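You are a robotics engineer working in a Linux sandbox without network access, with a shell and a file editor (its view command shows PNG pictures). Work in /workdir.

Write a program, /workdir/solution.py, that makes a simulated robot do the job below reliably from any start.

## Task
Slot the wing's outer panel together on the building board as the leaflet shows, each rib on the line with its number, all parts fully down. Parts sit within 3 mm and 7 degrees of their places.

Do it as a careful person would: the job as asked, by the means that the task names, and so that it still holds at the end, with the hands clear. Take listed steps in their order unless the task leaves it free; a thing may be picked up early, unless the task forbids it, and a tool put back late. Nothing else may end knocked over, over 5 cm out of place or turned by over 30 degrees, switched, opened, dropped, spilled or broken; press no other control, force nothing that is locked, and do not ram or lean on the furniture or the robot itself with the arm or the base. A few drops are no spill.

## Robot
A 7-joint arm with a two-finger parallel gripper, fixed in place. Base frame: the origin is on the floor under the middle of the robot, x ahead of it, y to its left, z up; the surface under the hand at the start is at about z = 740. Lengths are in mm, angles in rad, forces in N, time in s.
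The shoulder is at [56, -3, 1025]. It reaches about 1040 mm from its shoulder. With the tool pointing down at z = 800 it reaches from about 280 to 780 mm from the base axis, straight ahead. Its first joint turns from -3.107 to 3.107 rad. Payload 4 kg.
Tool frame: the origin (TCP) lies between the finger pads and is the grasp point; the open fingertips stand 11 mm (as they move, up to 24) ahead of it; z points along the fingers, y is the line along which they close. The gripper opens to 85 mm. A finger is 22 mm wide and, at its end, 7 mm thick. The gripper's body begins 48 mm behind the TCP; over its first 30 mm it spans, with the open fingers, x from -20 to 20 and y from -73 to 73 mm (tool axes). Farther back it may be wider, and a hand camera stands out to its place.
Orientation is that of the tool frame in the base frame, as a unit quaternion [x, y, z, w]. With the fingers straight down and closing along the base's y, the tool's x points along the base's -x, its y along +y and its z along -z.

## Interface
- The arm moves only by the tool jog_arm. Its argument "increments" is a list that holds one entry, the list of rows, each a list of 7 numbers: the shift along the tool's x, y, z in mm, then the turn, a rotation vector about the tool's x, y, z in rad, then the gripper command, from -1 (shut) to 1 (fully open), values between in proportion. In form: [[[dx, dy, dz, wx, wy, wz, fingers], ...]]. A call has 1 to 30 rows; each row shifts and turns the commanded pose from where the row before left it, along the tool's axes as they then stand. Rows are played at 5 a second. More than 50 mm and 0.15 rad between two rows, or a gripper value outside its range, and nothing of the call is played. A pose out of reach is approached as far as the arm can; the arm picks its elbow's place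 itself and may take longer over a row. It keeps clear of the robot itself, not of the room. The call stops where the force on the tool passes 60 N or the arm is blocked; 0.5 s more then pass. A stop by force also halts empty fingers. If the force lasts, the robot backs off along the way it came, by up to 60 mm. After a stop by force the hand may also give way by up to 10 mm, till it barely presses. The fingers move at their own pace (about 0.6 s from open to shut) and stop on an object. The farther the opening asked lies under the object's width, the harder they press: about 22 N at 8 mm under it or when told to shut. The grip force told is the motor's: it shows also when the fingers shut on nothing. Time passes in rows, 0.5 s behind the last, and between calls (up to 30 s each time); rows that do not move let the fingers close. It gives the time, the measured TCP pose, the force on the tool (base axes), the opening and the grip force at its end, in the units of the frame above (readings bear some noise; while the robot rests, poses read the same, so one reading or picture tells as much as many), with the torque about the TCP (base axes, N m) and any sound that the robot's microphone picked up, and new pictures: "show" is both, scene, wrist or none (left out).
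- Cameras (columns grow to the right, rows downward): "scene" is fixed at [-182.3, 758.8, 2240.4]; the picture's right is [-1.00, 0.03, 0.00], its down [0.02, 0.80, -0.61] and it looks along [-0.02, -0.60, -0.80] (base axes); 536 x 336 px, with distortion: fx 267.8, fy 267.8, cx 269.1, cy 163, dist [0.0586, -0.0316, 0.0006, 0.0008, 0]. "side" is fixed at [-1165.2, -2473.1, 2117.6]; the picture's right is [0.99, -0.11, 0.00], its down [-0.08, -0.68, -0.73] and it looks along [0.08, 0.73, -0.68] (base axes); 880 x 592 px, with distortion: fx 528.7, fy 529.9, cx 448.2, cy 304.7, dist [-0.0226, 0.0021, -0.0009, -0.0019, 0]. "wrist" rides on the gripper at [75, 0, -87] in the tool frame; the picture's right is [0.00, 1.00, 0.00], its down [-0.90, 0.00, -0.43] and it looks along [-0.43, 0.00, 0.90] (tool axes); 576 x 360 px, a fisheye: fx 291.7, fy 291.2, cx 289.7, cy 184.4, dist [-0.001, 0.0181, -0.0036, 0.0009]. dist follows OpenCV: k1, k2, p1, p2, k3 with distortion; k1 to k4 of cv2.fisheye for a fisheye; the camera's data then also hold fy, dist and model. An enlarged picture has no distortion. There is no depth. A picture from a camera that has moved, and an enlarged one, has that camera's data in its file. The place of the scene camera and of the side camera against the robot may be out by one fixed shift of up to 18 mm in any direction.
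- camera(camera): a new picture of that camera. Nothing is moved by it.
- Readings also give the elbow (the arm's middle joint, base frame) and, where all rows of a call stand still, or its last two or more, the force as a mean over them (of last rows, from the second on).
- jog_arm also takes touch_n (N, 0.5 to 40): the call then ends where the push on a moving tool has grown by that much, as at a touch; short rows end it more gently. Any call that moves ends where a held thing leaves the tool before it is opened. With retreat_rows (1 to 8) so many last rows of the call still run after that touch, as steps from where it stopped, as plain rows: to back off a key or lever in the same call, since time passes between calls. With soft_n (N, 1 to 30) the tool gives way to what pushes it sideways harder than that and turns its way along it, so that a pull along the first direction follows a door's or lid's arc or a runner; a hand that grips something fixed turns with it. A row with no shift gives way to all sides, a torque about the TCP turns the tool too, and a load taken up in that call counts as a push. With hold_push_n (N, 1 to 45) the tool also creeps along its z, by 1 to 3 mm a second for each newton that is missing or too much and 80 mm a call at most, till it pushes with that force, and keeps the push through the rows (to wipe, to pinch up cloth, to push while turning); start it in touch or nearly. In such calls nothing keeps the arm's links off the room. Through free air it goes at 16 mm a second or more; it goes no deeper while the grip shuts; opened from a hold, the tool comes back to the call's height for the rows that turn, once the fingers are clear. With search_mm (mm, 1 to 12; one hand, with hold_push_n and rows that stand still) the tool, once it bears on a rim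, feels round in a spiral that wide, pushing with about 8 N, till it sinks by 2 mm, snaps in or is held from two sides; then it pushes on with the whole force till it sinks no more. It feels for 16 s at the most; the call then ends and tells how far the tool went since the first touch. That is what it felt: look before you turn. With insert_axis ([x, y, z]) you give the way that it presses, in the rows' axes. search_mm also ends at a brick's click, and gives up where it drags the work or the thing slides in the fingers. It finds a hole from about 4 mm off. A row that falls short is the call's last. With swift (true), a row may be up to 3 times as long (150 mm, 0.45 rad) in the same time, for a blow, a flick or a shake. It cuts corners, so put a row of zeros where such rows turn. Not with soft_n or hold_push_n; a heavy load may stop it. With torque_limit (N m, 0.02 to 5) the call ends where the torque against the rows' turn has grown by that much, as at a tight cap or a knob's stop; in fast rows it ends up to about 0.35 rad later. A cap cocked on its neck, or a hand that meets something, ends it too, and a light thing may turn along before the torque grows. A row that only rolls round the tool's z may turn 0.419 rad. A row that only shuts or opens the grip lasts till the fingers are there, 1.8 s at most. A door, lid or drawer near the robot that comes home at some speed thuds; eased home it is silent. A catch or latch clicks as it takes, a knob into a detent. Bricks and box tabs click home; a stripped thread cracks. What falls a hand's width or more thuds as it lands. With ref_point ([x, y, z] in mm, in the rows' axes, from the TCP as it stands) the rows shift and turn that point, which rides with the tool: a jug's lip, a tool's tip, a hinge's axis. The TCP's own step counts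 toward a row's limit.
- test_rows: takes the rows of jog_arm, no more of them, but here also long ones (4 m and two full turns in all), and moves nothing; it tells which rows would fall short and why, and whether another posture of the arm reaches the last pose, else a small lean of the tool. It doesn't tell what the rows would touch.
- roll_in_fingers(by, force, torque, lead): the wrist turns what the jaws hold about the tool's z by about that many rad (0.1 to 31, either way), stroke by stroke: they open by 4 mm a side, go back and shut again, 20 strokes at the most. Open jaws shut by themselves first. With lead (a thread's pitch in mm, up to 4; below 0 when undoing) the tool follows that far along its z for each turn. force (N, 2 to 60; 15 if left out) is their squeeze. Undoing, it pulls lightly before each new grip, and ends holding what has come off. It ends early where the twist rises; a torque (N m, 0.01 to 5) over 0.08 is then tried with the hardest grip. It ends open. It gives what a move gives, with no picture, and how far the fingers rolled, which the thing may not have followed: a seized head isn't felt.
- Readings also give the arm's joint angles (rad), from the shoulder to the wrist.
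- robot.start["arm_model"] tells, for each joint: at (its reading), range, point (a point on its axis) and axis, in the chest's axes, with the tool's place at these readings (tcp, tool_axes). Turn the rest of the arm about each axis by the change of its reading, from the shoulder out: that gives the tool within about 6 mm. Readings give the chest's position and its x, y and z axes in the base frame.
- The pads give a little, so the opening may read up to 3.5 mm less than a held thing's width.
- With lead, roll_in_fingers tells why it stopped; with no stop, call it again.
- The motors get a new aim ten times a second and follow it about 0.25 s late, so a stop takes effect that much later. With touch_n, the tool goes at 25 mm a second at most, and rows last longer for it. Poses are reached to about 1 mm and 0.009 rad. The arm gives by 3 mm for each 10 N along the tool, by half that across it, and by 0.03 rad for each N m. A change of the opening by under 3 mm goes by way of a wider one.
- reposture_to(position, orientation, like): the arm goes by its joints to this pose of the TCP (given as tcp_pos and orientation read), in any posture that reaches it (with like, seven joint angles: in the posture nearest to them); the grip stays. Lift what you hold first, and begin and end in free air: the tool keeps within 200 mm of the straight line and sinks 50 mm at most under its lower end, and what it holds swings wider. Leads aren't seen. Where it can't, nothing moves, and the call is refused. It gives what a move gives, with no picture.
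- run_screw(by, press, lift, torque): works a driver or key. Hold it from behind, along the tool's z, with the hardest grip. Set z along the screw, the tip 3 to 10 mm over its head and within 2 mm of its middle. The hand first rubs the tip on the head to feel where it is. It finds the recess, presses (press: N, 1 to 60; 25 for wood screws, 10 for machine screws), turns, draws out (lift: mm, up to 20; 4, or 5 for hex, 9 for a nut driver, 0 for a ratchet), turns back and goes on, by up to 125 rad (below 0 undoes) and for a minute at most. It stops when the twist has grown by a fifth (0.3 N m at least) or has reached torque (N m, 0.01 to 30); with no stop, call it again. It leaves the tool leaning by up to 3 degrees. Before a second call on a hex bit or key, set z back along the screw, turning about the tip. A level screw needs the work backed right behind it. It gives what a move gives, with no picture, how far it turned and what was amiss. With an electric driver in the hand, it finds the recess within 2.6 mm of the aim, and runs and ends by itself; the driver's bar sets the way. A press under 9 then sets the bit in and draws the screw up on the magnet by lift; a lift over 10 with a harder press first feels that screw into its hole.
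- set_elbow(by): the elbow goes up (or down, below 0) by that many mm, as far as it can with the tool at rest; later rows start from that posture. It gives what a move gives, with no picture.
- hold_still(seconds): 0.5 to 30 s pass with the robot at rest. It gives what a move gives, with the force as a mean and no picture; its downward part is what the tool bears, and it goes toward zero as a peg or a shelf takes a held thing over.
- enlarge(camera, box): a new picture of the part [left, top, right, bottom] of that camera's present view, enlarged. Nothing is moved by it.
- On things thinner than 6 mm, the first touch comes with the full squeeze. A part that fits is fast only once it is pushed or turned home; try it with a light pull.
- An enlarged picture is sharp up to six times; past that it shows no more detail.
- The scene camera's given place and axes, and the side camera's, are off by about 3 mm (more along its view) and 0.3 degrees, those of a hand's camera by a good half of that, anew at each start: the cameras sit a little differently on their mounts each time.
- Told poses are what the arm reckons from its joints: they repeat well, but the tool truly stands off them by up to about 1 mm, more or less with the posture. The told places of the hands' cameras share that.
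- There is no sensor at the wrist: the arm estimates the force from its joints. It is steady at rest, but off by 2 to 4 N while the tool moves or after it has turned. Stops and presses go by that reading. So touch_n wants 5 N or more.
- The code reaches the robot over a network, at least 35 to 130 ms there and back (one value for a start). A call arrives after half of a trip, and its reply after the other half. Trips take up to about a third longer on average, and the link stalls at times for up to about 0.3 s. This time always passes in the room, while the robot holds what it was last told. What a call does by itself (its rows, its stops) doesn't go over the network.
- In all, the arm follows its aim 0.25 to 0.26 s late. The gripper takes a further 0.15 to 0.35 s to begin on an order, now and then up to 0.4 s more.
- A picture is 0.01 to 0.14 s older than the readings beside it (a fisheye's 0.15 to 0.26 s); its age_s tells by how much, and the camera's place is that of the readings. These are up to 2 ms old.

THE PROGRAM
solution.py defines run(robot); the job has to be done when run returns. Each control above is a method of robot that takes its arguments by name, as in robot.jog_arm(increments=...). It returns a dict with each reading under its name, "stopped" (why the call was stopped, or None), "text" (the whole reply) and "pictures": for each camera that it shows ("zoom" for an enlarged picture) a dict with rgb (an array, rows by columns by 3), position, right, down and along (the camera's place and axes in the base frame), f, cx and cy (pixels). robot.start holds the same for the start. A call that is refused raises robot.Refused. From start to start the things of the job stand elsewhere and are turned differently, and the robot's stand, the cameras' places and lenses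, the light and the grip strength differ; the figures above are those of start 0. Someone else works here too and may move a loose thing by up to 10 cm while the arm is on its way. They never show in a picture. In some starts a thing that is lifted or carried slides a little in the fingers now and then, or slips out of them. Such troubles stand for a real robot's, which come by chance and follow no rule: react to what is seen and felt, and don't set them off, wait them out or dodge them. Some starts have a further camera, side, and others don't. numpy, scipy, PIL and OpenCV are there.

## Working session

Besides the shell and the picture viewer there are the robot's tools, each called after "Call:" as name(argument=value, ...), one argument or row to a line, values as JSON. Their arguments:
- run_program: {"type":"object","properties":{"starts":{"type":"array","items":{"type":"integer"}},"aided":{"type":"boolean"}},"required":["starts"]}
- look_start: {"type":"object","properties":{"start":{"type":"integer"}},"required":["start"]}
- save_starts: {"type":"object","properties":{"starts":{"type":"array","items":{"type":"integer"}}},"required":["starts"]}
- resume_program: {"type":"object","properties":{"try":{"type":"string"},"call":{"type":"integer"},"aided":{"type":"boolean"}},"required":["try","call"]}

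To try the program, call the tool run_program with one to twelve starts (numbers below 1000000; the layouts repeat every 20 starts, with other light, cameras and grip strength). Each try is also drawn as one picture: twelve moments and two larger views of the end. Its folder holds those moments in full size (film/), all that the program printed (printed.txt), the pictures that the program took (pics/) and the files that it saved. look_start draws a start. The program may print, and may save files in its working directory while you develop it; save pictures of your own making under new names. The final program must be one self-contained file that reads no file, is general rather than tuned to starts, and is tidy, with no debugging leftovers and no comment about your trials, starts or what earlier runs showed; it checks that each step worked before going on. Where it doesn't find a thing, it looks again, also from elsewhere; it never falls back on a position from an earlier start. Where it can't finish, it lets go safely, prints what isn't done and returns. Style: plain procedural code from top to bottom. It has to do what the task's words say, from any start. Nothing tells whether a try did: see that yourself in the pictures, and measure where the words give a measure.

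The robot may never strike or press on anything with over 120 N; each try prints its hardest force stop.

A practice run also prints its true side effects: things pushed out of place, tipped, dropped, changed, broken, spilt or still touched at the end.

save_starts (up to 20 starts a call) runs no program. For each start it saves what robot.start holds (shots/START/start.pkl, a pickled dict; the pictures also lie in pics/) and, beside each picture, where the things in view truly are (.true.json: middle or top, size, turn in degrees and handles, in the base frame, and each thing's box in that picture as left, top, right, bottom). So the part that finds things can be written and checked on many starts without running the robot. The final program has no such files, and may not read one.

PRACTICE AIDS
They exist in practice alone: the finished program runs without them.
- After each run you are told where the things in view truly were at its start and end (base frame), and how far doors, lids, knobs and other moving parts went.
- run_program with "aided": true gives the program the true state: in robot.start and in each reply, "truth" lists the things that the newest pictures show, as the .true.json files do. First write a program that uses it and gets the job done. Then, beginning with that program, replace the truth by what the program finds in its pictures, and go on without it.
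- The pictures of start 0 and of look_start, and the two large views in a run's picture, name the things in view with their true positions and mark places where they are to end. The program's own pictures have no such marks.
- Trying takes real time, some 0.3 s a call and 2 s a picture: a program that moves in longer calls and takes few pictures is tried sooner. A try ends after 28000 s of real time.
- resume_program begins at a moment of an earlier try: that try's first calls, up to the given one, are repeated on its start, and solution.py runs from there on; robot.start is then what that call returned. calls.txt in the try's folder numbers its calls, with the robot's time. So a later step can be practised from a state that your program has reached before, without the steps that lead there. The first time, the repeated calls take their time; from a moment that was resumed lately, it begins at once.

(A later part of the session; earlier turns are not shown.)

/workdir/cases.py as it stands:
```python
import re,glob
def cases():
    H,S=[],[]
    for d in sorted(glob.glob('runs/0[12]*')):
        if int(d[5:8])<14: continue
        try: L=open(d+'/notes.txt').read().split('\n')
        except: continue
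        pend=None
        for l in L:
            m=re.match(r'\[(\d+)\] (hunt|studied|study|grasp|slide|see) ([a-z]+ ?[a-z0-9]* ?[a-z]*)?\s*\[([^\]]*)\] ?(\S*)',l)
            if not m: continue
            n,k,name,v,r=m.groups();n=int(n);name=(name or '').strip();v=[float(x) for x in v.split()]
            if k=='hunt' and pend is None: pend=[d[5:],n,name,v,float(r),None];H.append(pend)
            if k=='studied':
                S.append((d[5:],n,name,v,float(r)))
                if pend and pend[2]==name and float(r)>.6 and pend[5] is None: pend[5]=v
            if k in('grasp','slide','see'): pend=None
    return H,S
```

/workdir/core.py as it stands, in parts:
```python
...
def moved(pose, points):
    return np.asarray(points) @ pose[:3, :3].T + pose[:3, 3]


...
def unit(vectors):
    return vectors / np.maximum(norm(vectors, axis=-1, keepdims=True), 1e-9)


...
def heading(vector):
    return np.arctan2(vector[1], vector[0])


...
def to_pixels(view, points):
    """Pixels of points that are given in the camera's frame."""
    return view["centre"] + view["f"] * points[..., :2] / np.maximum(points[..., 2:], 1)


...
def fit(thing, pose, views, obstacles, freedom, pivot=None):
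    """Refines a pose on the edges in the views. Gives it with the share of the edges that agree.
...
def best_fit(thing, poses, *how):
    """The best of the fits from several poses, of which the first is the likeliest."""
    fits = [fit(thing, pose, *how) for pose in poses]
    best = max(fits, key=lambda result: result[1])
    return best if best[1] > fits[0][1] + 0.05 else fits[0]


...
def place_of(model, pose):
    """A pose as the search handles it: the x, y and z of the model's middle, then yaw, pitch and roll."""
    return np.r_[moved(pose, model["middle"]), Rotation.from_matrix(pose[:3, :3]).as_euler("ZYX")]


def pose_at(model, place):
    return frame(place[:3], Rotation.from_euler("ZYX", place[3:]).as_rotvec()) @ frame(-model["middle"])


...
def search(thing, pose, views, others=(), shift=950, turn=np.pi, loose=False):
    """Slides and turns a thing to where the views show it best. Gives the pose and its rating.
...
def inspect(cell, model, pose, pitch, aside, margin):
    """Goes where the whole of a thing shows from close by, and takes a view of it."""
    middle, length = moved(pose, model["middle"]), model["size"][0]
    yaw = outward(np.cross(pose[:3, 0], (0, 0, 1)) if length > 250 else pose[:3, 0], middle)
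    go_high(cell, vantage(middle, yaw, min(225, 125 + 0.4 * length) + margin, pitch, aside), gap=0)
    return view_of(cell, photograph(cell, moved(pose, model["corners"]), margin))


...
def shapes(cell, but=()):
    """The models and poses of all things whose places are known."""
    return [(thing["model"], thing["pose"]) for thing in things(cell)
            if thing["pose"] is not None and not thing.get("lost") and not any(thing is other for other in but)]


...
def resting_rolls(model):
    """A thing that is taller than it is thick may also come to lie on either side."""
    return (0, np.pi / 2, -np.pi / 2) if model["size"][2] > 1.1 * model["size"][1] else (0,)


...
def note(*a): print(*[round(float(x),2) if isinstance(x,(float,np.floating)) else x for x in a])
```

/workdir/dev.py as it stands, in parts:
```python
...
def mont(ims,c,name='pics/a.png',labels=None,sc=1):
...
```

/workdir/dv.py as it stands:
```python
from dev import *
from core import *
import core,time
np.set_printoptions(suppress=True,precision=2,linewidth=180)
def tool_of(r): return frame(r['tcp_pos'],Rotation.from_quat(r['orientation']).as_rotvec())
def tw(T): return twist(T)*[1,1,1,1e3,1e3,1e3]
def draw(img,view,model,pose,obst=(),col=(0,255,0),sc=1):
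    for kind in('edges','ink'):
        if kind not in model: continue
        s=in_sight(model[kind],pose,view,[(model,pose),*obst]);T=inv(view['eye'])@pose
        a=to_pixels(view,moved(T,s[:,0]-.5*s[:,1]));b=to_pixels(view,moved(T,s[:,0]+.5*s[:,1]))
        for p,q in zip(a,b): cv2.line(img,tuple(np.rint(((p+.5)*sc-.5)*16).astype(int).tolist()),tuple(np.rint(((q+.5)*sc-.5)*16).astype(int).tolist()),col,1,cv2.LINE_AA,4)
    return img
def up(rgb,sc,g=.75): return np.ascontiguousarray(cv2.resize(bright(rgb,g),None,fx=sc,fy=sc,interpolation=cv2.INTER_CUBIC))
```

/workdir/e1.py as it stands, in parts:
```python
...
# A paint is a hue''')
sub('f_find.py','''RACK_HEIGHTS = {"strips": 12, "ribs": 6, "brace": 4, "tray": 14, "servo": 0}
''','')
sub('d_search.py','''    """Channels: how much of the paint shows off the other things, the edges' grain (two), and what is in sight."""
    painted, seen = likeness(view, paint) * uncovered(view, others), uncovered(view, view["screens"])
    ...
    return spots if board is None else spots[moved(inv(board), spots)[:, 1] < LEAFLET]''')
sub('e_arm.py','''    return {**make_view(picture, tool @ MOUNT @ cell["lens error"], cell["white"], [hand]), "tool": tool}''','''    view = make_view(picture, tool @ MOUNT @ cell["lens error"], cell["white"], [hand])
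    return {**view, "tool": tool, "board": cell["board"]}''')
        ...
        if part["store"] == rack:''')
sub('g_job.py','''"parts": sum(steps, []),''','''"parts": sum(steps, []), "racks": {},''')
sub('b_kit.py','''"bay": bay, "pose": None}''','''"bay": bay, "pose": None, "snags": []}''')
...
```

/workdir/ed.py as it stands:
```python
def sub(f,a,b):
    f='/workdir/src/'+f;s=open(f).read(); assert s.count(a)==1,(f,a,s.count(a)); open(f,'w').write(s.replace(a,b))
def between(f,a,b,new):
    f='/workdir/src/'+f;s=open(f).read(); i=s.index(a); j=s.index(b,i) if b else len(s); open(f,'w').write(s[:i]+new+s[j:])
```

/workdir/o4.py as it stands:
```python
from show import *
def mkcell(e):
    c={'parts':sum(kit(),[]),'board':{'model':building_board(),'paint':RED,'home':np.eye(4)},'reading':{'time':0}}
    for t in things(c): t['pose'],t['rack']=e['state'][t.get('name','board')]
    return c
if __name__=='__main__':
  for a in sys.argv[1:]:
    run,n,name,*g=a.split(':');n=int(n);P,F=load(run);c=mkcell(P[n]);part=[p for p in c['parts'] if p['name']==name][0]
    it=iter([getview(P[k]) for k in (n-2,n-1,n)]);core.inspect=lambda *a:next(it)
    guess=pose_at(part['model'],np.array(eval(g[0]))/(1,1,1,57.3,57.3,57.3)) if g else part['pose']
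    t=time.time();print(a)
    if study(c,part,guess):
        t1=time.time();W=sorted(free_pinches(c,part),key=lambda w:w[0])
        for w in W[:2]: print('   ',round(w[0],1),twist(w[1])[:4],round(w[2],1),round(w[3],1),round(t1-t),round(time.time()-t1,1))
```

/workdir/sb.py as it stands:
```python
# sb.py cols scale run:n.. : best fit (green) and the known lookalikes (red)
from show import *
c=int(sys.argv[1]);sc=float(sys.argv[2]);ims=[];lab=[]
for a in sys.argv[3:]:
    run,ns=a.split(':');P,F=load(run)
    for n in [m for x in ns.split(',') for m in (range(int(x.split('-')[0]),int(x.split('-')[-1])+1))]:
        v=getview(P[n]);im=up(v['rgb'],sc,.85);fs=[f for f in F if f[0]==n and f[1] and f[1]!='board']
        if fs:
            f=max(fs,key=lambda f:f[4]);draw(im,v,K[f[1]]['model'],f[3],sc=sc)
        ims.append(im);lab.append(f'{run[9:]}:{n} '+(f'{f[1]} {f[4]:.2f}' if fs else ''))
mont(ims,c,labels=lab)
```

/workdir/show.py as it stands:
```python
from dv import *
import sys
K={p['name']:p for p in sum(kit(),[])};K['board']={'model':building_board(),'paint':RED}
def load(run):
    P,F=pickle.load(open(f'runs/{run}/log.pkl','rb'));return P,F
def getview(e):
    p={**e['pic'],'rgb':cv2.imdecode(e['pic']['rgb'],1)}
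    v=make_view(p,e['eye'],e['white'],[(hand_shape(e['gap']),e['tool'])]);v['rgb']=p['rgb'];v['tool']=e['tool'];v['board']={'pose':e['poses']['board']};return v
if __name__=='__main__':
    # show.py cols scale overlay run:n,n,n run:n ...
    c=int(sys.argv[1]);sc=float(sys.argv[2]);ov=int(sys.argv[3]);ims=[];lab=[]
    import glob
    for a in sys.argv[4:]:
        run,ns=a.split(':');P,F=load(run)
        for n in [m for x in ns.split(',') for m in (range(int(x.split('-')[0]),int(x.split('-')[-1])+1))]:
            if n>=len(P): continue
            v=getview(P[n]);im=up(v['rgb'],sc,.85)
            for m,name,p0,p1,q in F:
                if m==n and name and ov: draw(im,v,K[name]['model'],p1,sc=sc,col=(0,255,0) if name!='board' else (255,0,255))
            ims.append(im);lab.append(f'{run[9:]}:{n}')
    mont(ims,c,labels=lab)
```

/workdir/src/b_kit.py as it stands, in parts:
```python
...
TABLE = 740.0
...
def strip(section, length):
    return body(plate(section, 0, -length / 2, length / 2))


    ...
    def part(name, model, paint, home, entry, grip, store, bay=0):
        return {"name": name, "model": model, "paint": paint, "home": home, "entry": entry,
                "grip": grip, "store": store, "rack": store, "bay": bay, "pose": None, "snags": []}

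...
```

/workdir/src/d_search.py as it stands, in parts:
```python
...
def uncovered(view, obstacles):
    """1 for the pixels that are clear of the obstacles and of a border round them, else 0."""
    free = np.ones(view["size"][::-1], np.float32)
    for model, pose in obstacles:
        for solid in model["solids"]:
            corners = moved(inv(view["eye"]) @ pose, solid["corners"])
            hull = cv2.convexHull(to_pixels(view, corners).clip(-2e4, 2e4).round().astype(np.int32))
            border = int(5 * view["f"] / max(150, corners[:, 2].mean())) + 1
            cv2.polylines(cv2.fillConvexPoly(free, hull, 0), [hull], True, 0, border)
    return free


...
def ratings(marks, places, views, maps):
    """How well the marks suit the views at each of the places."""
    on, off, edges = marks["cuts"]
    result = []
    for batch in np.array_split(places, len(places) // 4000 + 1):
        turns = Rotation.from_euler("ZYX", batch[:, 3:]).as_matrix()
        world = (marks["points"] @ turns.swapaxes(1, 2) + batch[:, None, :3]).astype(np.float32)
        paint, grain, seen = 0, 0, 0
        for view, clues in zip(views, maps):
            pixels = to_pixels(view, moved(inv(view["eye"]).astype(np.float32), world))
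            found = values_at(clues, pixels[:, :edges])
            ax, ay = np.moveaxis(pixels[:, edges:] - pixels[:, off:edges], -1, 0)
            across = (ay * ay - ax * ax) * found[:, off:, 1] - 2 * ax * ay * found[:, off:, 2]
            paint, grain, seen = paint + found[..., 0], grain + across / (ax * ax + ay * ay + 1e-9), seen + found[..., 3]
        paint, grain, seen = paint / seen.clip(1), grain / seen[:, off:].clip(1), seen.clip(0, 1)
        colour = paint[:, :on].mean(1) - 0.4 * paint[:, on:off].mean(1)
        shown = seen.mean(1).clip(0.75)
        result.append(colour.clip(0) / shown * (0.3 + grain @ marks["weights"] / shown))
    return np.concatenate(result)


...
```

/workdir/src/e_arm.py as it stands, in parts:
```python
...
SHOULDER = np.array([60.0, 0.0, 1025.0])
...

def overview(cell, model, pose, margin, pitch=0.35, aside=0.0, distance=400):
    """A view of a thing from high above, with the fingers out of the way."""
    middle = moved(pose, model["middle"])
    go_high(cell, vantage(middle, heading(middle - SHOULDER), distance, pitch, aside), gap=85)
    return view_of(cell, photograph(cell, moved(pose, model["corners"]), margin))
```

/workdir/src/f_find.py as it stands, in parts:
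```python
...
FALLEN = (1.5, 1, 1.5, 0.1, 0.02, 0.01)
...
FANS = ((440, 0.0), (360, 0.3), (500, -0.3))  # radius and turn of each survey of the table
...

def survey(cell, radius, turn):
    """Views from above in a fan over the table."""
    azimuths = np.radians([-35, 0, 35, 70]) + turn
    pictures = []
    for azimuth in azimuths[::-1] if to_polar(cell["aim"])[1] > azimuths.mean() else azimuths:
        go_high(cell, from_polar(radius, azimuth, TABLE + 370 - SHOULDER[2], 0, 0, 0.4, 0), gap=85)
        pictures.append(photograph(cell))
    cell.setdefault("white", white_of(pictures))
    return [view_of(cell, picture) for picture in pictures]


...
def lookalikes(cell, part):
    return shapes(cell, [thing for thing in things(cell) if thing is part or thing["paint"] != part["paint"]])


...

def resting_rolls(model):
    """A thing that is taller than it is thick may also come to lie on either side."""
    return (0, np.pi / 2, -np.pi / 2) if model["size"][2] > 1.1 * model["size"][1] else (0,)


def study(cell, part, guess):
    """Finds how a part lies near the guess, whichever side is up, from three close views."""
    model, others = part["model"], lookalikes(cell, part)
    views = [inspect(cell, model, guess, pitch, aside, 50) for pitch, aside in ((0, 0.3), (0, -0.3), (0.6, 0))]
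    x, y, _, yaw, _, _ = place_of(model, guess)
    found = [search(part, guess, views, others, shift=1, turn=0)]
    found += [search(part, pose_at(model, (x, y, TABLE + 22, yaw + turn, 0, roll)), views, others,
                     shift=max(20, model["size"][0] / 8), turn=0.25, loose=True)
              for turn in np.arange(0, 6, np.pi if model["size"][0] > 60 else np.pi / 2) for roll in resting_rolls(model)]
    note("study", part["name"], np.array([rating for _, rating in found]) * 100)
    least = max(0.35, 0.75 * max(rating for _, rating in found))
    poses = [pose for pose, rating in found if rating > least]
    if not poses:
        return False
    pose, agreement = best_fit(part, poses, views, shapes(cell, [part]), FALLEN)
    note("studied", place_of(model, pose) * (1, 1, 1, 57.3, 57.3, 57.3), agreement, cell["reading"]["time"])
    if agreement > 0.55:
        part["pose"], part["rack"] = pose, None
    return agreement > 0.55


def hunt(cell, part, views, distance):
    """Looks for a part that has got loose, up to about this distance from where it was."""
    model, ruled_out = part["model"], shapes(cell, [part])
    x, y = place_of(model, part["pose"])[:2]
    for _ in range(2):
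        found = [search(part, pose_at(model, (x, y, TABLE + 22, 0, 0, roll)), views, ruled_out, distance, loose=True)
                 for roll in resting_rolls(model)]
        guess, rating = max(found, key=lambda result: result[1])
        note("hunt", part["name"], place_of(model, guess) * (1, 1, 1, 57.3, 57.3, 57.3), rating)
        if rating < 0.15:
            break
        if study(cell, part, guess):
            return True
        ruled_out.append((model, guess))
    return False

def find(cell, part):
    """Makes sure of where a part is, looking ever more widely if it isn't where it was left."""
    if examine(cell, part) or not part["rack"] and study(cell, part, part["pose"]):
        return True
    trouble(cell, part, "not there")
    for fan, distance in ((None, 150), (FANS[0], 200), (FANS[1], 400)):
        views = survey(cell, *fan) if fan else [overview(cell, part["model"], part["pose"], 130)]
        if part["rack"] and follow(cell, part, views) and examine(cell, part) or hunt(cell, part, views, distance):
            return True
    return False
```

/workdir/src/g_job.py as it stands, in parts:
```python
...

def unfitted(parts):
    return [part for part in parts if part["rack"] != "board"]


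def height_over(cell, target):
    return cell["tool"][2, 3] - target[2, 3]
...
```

```bash
cd /workdir && cat > e2.py <<'E'
from ed import *
sub('e_arm.py','''def overview(cell, model, pose, margin, pitch=0.35, aside=0.0, distance=400):''','''def overview(cell, model, pose, margin, pitch=0.35):''')
sub('e_arm.py','''heading(middle - SHOULDER), distance, pitch, aside), gap=85)''','''heading(middle - SHOULDER), 400, pitch), gap=85)''')
E
python3 e2.py; ./build.sh; sed -i "s/^            if k=='studied':/            if k=='study': last=name\n            if k=='studied':\n                name=last/" cases.py
cat > q6.py <<'E'
from o4 import *
from cases import cases
from multiprocessing import Pool
H,S=cases()
def one(h):
    run,n,name,v,r,t=h
    P,F=load(run)
    if 'state' not in P[n]: return ''
    c=mkcell(P[n]);part=[p for p in c['parts'] if p['name']==name][0];m=part['model'];x,y=place_of(m,part['pose'])[:2];V=[getview(P[n])]
    g,q=max([search(part,pose_at(m,(x,y,TABLE+22,0,0,roll)),V,shapes(c,[part]),150,loose=True) for roll in resting_rolls(m)],key=lambda a:a[1])
    g=place_of(m,g)*(1,1,1,57.3,57.3,57.3)
    ok=lambda v:t and norm(np.subtract(v,t)[:2])<25+m['size'][0]/10 and abs((v[3]-t[3]+90)%180-90)<12
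    if ok(v) and ok(g): return f'{r}>{q:.2f} '
    return f'\n{run} {n} {name} {"OK" if ok(v) else v[:4]} {r} > {"OK" if ok(g) else g[:4].round()} {q:.2f} T {t and t[:6]}\n'
if __name__=='__main__':
    with Pool(2) as p: print(''.join(p.map(one,[h for h in H if h[2][:3]=='rib'])).replace('\n\n','\n'))
E
time OMP_NUM_THREADS=1 python3 q6.py
```

```text
014_start1 38 rib 9 [637.8, 354.7, 766.5, -137.9] 0.34 > [632. 348. 764.  38.] 0.45 T None
0.65>0.66 1.0>1.04 0.67>0.70 0.59>0.61 0.48>0.48 
014_start5 20 rib 9 [505.9, 419.2, 766.3, 32.5] 0.5 > [ 505.  419.  764. -147.] 0.66 T None
0.57>0.75 
014_start6 56 rib 9 [469.4, 405.8, 762.4, 40.2] 0.48 > [469. 407. 761.  41.] 0.50 T None
0.64>0.77 
015_start51 45 rib 5 [639.2, 395.8, 760.6, -32.5] 0.23 > [ 728.  244.  779. -101.] 0.27 T [770.2, 214.9, 741.2, 48.4, -0.1, 90.3]
0.62>0.62 1.05>1.05 0.75>1.01 0.71>0.71 
017_start62 42 rib 3 [545.6, -188.0, 783.0, -168.5] 0.48 > [ 546. -187.  781. -169.] 0.60 T None
017_start62 89 rib 6 [548.1, -173.3, 765.0, 13.3] 0.49 > [ 522. -177.  773.   11.] 0.70 T None
017_start62 101 rib 6 [518.9, -181.3, 755.6, 10.9] 0.33 > [ 520. -180.  765.   10.] 0.68 T None
017_start62 113 rib 6 [549.3, -174.8, 767.0, -168.4] 0.49 > [ 526. -174.  779. -170.] 0.63 T None
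0.66>0.65 0.61>0.75 0.56>0.56 
017_start66 88 rib 9 [524.2, 413.5, 773.0, -44.6] 0.26 > [ 427.  435.  765. -142.] 0.36 T None
017_start66 126 rib 7 [428.4, 427.8, 748.1, 42.9] 0.6 > [429. 428. 749.  43.] 0.61 T None
017_start66 147 rib 9 [534.3, 413.7, 761.8, 130.9] 0.27 > [534. 413. 762. 131.] 0.26 T [252.4, 443.1, 763.5, 0.1, -7.2, 97.2]
0.95>1.14 0.61>0.77 0.43>0.57 
026_start101 39 rib 2 [730.5, 250.4, 764.2, -138.1] 0.18 > [709. 347. 767. 126.] 0.21 T None
1.14>1.14 0.53>0.75 
026_start101 144 rib 2 [703.8, 357.9, 771.5, 130.5] 0.25 > [673. 392. 780. -51.] 0.26 T None
026_start101 186 rib 7 [720.9, 282.3, 783.6, 37.9] 0.51 > [ 728.  288.  778. -143.] 0.50 T None
026_start101 194 rib 7 [713.8, 272.8, 772.9, 39.9] 0.54 > [ 716.  277.  779. -142.] 0.55 T None
0.56>0.56 0.85>0.85 0.77>0.97 
026_start112 104 rib 1 [556.5, 32.9, 776.1, 24.1] 0.71 > [557.  33. 771.  24.] 0.84 T None
026_start112 112 rib 1 [520.8, -38.9, 766.2, 23.6] 0.69 > [521. -39. 769.  24.] 0.69 T None

real	1m25.599s
user	2m38.429s
sys	0m3.054s
```

```bash
cd /workdir && cat > e2.py <<'E'
from ed import *
sub('d_search.py','''shown = seen.mean(1).clip(0.75)''','''shown = 0.3 + 0.7 * seen.mean(1)''')
sub('d_search.py','''border = int(5 * view''','''border = int(3 * view''')
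E
python3 e2.py; ./build.sh; time OMP_NUM_THREADS=1 python3 q6.py | sed -E 's/ \[[^]]*\] (0\.[0-9]+ >)/ \1/; s/ T None//'; python3 show.py 4 0.6 0 026_start101:39,144 014_start1:38 017_start66:88
```

```text
014_start1 38 rib 9 0.34 > [ 637.  356.  774. -136.] 0.44
0.65>0.66 1.0>1.01 0.67>0.68 0.59>0.60 0.48>0.48 
014_start5 20 rib 9 0.5 > [ 505.  420.  763. -146.] 0.57
0.57>0.66 
014_start6 56 rib 9 0.48 > [469. 405. 764.  40.] 0.59
0.64>0.72 
015_start51 45 rib 5 0.23 > [ 731.  243.  774. -102.] 0.26 T [770.2, 214.9, 741.2, 48.4, -0.1, 90.3]
0.62>0.63 1.05>1.05 0.75>0.88 0.71>0.71 
017_start62 42 rib 3 0.48 > [ 546. -188.  781. -169.] 0.51
017_start62 89 rib 6 0.49 > [ 518. -182.  762.    9.] 0.63
017_start62 101 rib 6 0.33 > [ 519. -181.  764.   10.] 0.61
017_start62 113 rib 6 0.49 > [ 516. -183.  758.    9.] 0.59
0.66>0.65 0.61>0.76 0.56>0.56 
017_start66 88 rib 9 0.26 > [ 434.  427.  778. -148.] 0.45
017_start66 126 rib 7 0.6 > [429. 428. 751.  43.] 0.60
017_start66 147 rib 9 0.27 > [527. 416. 754. -46.] 0.26 T [252.4, 443.1, 763.5, 0.1, -7.2, 97.2]
0.95>1.05 0.61>0.75 0.43>0.81 
026_start101 39 rib 2 0.18 > [730. 255. 774.  39.] 0.33
1.14>1.14 0.53>0.74 
026_start101 144 rib 2 0.25 > [ 729.  270.  769. -143.] 0.37
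026_start101 186 rib 7 0.51 > [ 728.  288.  781. -143.] 0.50
026_start101 194 rib 7 0.54 > [ 716.  276.  776. -142.] 0.55
0.56>0.56 0.85>0.85 0.77>0.91 
026_start112 104 rib 1 0.71 > [557.  33. 765.  23.] 0.80
026_start112 112 rib 1 0.69 > [521. -39. 772.  24.] 0.70

real	1m30.527s
user	2m47.090s
sys	0m2.759s
```

View /workdir/pics/a.png

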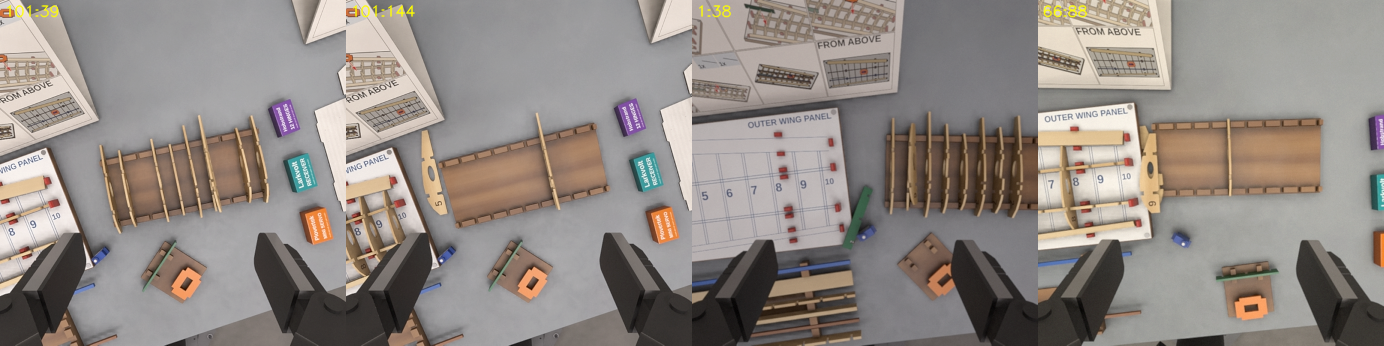

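```bash
cd /workdir && cat > e2.py <<'E'
from ed import *
between('f_find.py','def resting_rolls','def find(cell, part)','''def resting_rolls(model):
    """The sides on which a thing may come to lie. The plain, low ones look alike on all of theirs."""
    return (0, np.pi / 2, -np.pi / 2, np.pi) if model["size"][2] > 7 else (0,)


def study(cell, part, guess):
    """Finds how a part lies near the guess, whichever side is up, from three close views.

    What lies there may turn out to be another rib, which is then noted as lying there.
    """
    model, others = part["model"], lookalikes(cell, part)
    views = [inspect(cell, model, guess, pitch, aside, 50) for pitch, aside in ((0, 0.3), (0, -0.3), (0.6, 0))]
    x, y, _, yaw, _, _ = place_of(model, guess)
    found = [search(part, guess, views, others, shift=1, turn=0)]
    found += [search(part, pose_at(model, (x, y, TABLE + 22, yaw + turn, 0, roll)), views, others,
                     shift=max(20, model["size"][0] / 8), turn=0.25, loose=True)
              for turn in np.arange(0, 6, np.pi if model["size"][0] > 60 else np.pi / 2) for roll in resting_rolls(model)]
    note("study", part["name"], np.array([rating for _, rating in found]) * 100)
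    least = max(0.3, 0.7 * max(rating for _, rating in found))
    poses = [fit(part, pose, views, shapes(cell, [part]), FALLEN)[0] for pose, rating in found if rating > least]
    if not poses:
        return False
    pose, agreement = best_fit(part, poses, views, shapes(cell, [part]), FALLEN)
    owner = part
    for other in unfitted(cell["parts"]):
        if other["store"] == part["store"] == "ribs" and other is not part and agreement > 0.45:
            claim = fit(other, pose, views, shapes(cell, [part, other]), FALLEN)
            if claim[1] > agreement + 0.03:
                owner, (pose, agreement) = other, claim
    note("studied", place_of(model, pose) * (1, 1, 1, 57.3, 57.3, 57.3), agreement, cell["reading"]["time"], *[owner["name"]][:owner is not part])
    if agreement > 0.57:
        owner.update(pose=pose, rack=None, lost=False)
    return agreement > 0.57 and owner is part


def hunt(cell, part, views, distance):
    """Looks for a part that has got loose, up to about this distance from where it was."""
    model, ruled_out = part["model"], []
    x, y = place_of(model, part["pose"])[:2]
    for _ in range(2):
        others = [*shapes(cell, [part]), *ruled_out]
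        found = [search(part, pose_at(model, (x, y, TABLE + 22, 0, 0, roll)), views, others, distance, loose=True)
                 for roll in resting_rolls(model)[:3]]
        guess, rating = max(found, key=lambda result: result[1])
        note("hunt", part["name"], place_of(model, guess) * (1, 1, 1, 57.3, 57.3, 57.3), rating)
        if rating < 0.15:
            break
        if study(cell, part, guess):
            return True
        ruled_out.append((model, guess))
    return False


''')
sub('g_job.py','''def unfitted(parts):
    return [part for part in parts if part["rack"] != "board"]


''','')
sub('f_find.py','''def survey(cell''','''def unfitted(parts):
    return [part for part in parts if part["rack"] != "board"]


def survey(cell''')
sub('f_find.py','(FANS[1], 400)','(FANS[1], 900)')
E
python3 e2.py; ./build.sh; cat > q7.py <<'E'
from o4 import *
from multiprocessing import Pool
import io,contextlib
def one(a):
    run,n,name,*g=a.split(':');n=int(n);P,F=load(run);c=mkcell(P[n]);part=[p for p in c['parts'] if p['name']==name][0]
    it=iter([getview(P[k]) for k in (n-2,n-1,n)]);core.inspect=lambda *a:next(it)
    fs=[f for f in F if f[0]==n];guess=max(fs,key=lambda f:f[4])[2]
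    for p in c['parts']:
        if p['name'] in g: p['lost']=True
        if '+'+p['name'] in g: p['pose']=[q['state'][p['name']][0] for q in P[:n] if q['state'][p['name']][1]][-1]
    R=[]
    def bf(th,poses,*how):
        fits=[fit(th,p,*how) for p in poses];R.extend(fits);b=max(fits,key=lambda r:r[1]);return b if b[1]>fits[0][1]+.05 else fits[0]
    core.best_fit=bf;o=io.StringIO();t=time.time()
    with contextlib.redirect_stdout(o): ok=study(c,part,guess)
    R.sort(key=lambda r:-r[1])
    return f'{a} was {max(f[4] for f in fs):.2f} {ok} {time.time()-t:.0f}s {o.getvalue()[-7:].strip()} | '+' | '.join(' '.join(f'{x:.0f}' for x in place_of(part['model'],T)*(1,1,1,57.3,57.3,57.3))+f' ={q:.2f}' for T,q in R[:3])
if __name__=='__main__':
    with Pool(2) as p: print('\n'.join(p.map(one,sys.argv[1:],1)))
E
cat > hard.sh <<'E'
OMP_NUM_THREADS=1 python3 q7.py "026_start112:103:rib 1" "026_start112:111:rib 1" "026_start101:110:rib 2" "026_start101:110:rib 7:rib 2" "017_start62:92:rib 6" "017_start62:95:rib 6" "017_start62:116:rib 6" "017_start66:121:rib 7:rib 9" "017_start66:129:rib 7:rib 9" "026_start110:58:rib 8" "024_start74:35:trailing edge" "026_start108:43:trailing edge" "026_start108:36:trailing edge" "026_start103:36:trailing edge" "026_start102:33:trailing edge" "026_start103:43:trailing edge" "014_start1:73:rear spar" "014_start5:55:main spar"
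E
bash hard.sh
```

```text
026_start112:103:rib 1 was 0.53 True 16s 0.8 0 | 555 35 759 24 4 -170 =0.80 | 539 27 760 -156 -4 173 =0.64 | 557 35 764 22 -5 9 =0.54
026_start112:111:rib 1 was 0.50 True 15s 0.83 0 | 519 -39 756 24 8 180 =0.83 | 502 -46 759 -156 -8 175 =0.64
026_start101:110:rib 2 was 0.63 True 16s 0.89 0 | 722 272 768 39 0 -17 =0.90 | 722 272 768 39 0 -17 =0.89 | 720 274 764 36 11 179 =0.52
026_start101:110:rib 7:rib 2 was 0.63 False 17s rib 2 | 718 269 768 39 0 -17 =0.64 | 718 269 768 39 0 -17 =0.63 | 718 268 766 36 11 162 =0.51
017_start62:92:rib 6 was 0.38 False 18s 0.42 0 | 541 -184 760 11 -0 136 =0.44 | 537 -184 764 -160 5 41 =0.43 | 518 -181 760 9 -0 -10 =0.42
017_start62:95:rib 6 was 0.51 False 19s 0.5 0 | 518 -180 761 9 -0 -10 =0.50 | 518 -180 761 9 -0 -10 =0.50 | 536 -183 758 -169 1 -147 =0.42
017_start62:116:rib 6 was 0.41 False 18s 0.41 0 | 542 -184 762 12 2 136 =0.44 | 538 -184 764 -160 5 41 =0.42 | 539 -185 766 23 -5 -47 =0.41
017_start66:121:rib 7:rib 9 was 0.55 False 16s rib 9 | 429 425 758 42 6 -85 =0.58 | 429 425 758 42 6 -85 =0.57 | 439 425 751 45 6 82 =0.35
017_start66:129:rib 7:rib 9 was 0.54 False 16s rib 9 | 428 428 758 43 6 -80 =0.57 | 428 428 758 42 4 -73 =0.46 | 439 425 752 45 7 87 =0.35
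026_start110:58:rib 8 was 0.30 True 14s 0.87 0 | 472 470 756 41 0 -88 =0.87
024_start74:35:trailing edge was 0.51 True 17s 0.82 0 | 479 617 767 133 1 41 =0.84 | 479 617 767 133 1 41 =0.83 | 481 615 763 -47 -1 11 =0.82
026_start108:43:trailing edge was 0.99 True 15s 0.98 0 | 526 738 744 129 0 -5 =0.99 | 526 738 744 129 0 -5 =0.98 | 527 738 740 129 -0 168 =0.98
026_start108:36:trailing edge was 0.88 True 15s 0.96 0 | 515 731 752 -55 -2 -175 =0.96 | 516 731 752 125 2 168 =0.91 | 514 732 755 -55 -3 11 =0.90
026_start103:36:trailing edge was 0.94 True 15s 0.94 0 | 317 677 762 -57 -3 -12 =0.94 | 317 677 762 -57 -3 -12 =0.94 | 316 676 759 -57 -3 155 =0.77
026_start102:33:trailing edge was 0.68 True 15s 0.8 0 | 627 174 757 85 0 -168 =0.80 | 627 174 757 -95 -0 165 =0.74 | 628 174 760 85 -0 30 =0.69
026_start103:43:trailing edge was 0.72 True 14s 0.83 0 | 284 673 757 130 0 -171 =0.83 | 284 673 760 -50 -0 -6 =0.74 | 283 673 757 -50 -0 167 =0.73
014_start1:73:rear spar was 0.60 True 15s 0.59 0 | 337 509 762 -44 -0 -18 =0.63 | 337 510 762 136 0 17 =0.60 | 337 510 762 136 0 17 =0.59
014_start5:55:main spar was 0.67 True 16s 0.72 0 | 222 553 763 -45 -0 0 =0.72 | 220 551 764 135 0 16 =0.68 | 220 551 764 135 0 18 =0.66
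```

```bash
cd /workdir && grep -h "check trailing\|see trailing" runs/026_start10[0-7]/notes.txt | sed -E 's/ +/ /g' | head -18; cat > q8.py <<'E'
from show import *
ims=[]
for run,n in(('026_start102',31),('026_start102',33),('026_start103',43),('026_start108',41),('026_start108',42),('026_start108',43)):
    P,F=load(run);v=getview(P[n]);f=max([f for f in F if f[0]==n],key=lambda f:f[4]);m=K[f[1]]['model']
    im=up(v['rgb'],4,.85);draw(im,v,m,f[3],sc=4)
    for x in(-185,0,185):
        u,w=(to_pixels(v,moved(inv(v['eye'])@f[3],(x,0,5)))*4).astype(int);ims.append(cv2.getRectSubPix(im,(260,220),(int(u),int(w))))
mont(ims,6)
E
python3 q8.py
```

```text
[27] see trailing edge [ 0.4 0.5 -0.4 -2. -0.1 0.1] 1.03 1.0 195.9
[30] check trailing edge [-0.2 1.2 0. 16.4 4.8 1.2] 0.8 0.79 223.8
[27] see trailing edge [-0.1 -0.3 0. -1.4 0.1 1.6] 1.13 1.0 189.1
[30] check trailing edge [ 0.6 -0.3 0.4 -4.3 -0.2 0.1] 0.93 0.82 216.7
[27] see trailing edge [ 0.1 0.4 0. -1.6 -0.1 -0.8] 1.03 1.0 193.9
[30] check trailing edge [ 1.9 0.2 2. -9.9 -0.4 -0.3] 0.83 0.76 220.9
[27] see trailing edge [-0.2 0.7 -0.2 0.4 0.1 5.3] 1.03 0.99 204.0
[29] check trailing edge [-0. 0.3 -0. -0.1 1.3 -0. ] 0.0 0.13 226.3
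[40] check trailing edge [ 1.8 0.2 0.4 7.7 10.2 7.1] 0.84 0.73 333.6
[27] see trailing edge [ 0.1 -0.4 -0.2 -5.6 -0. -1.8] 1.12 1.0 188.3
[30] check trailing edge [-0.7 0.1 0.2 -3.5 1.1 1.6] 0.95 0.84 214.7
[27] see trailing edge [ 0.3 0.2 -0.2 -2.3 -0. -1.6] 1.09 1.0 194.1
[30] check trailing edge [ 0.7 -0.1 0.1 5.7 0.1 0.5] 0.84 0.85 222.8
[27] see trailing edge [-0.2 -0.2 -0. -5.6 0.1 0.1] 1.14 1.0 198.9
[30] check trailing edge [-0.1 -0.8 0.1 -1.7 -3.1 -0.3] 0.99 0.85 225.9
[27] see trailing edge [-0.1 -0.2 -0.3 0.3 0.1 0.2] 1.04 0.99 190.9
[30] check trailing edge [ 0.4 -0.5 0.2 -3.6 -0.3 0.1] 0.86 0.82 219.3
```

View /workdir/pics/a.png

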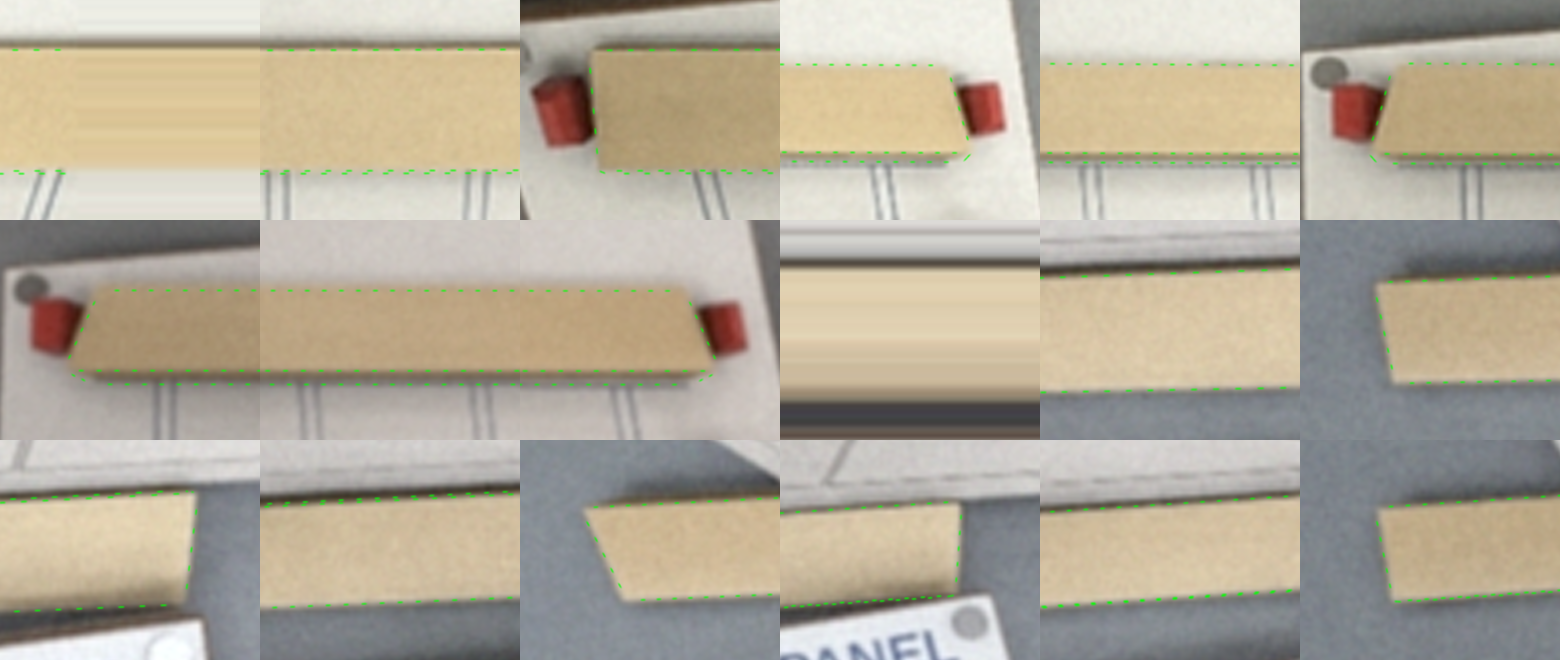

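```bash
cd /workdir && cat > q8.py <<'E'
from show import *
import glob
C={'trailing edge':[],'leading edge':[]}
for d in sorted(glob.glob('runs/026*'))[:11]:
    P,F=load(d[5:])
    for n,e in enumerate(P):
        for nm in C:
            T,r=e['state'][nm]
            if T is None or not r: continue
            for s in(-1,1):
                eye=moved(inv(T),e['eye'][:3,3])-(s*196,0,5);c=moved(inv(e['eye'])@T,(s*196,0,5));p=e['pic'];u=np.array([p['cx'],p['cy']])+p['f']*c[:2]/c[2]
                q=unit(eye)[0]*s*p['f']/norm(c)
                if c[2]>50 and (u>25).all() and u[0]<550 and u[1]<430 and q>.5: C[nm].append((q,d[5:],n,u,p['f']/c[2],r))
ims=[];lab=[]
for nm in C:
  for rk in('board','strips'):
    for q,run,n,u,s,r in sorted([c for c in C[nm] if c[5]==rk],key=lambda c:-c[0])[:4 if nm[0]=='t' else 2]:
        P,F=load(run);v=getview(P[n]);k=8/s;im=up(v['rgb'],k,.85);draw(im,v,K[nm]['model'],P[n]['state'][nm][0],sc=k);ims.append(cv2.getRectSubPix(im,(340,300),tuple(u*k)));lab.append(f'{run[9:]}:{n}')
mont(ims,4,labels=lab)
E
python3 q8.py
```

```text
(no output)
```

View /workdir/pics/a.png

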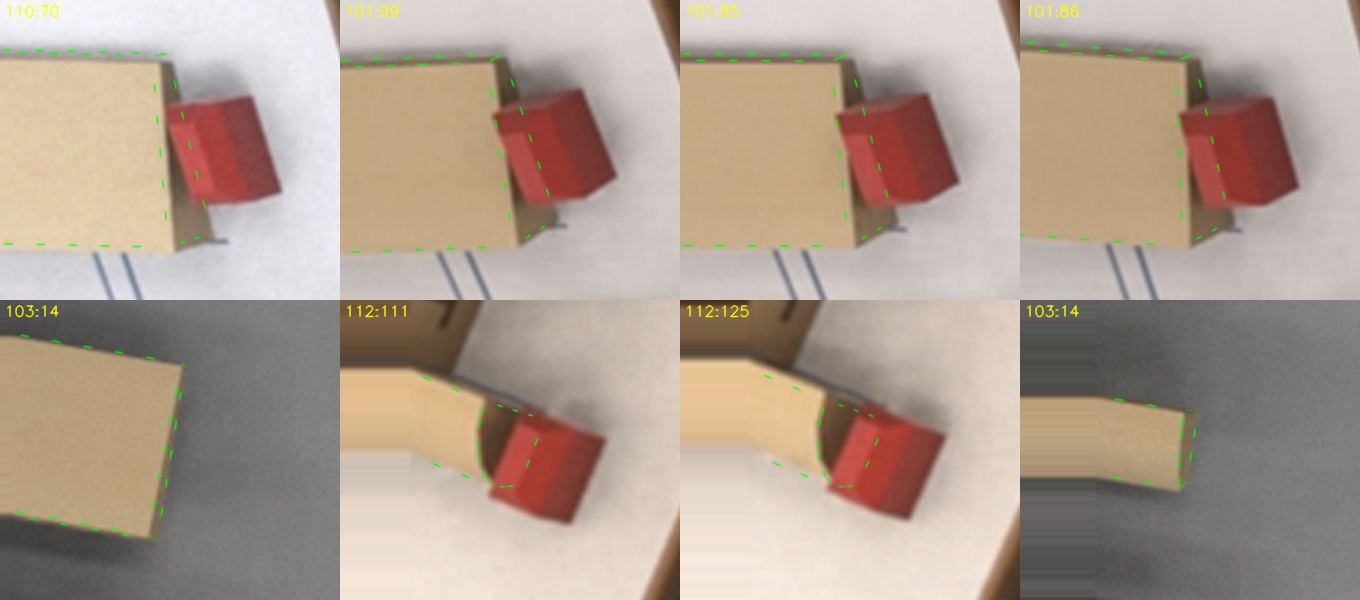

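```bash
cd /workdir && python3 sb.py 3 0.8 017_start62:93-95 017_start66:119-121; python3 dr.py 021 | cut -c1-300; cat runs/021_start66/printed.txt
```

```text
== 021_start66 ['main spar', 'rear spar', 'leading edge', 'trailing edge', 
   [3]S(z752 p5 r81 a0.69) [3]SLIDE(h8,2,84)
   [5]rib 8: ? follow0.7
   [8]rib 8: [12]S(z751 p7 r83 a0.82) G(short-0.8 c-1.76 x25 z14 sk-1.4) [13]flipped2.6 put-0.24 G(short-1.1 c-2.0 x25 z8 sk0.0) seat0.19 END[16]
['main spar', 'rear spar', 'leading edge', 'trailing edge', 'rib 1', 'rib 2', 'rib 3', 'rib 4', 'rib 5', 'rib 6', 'rib 7']
```

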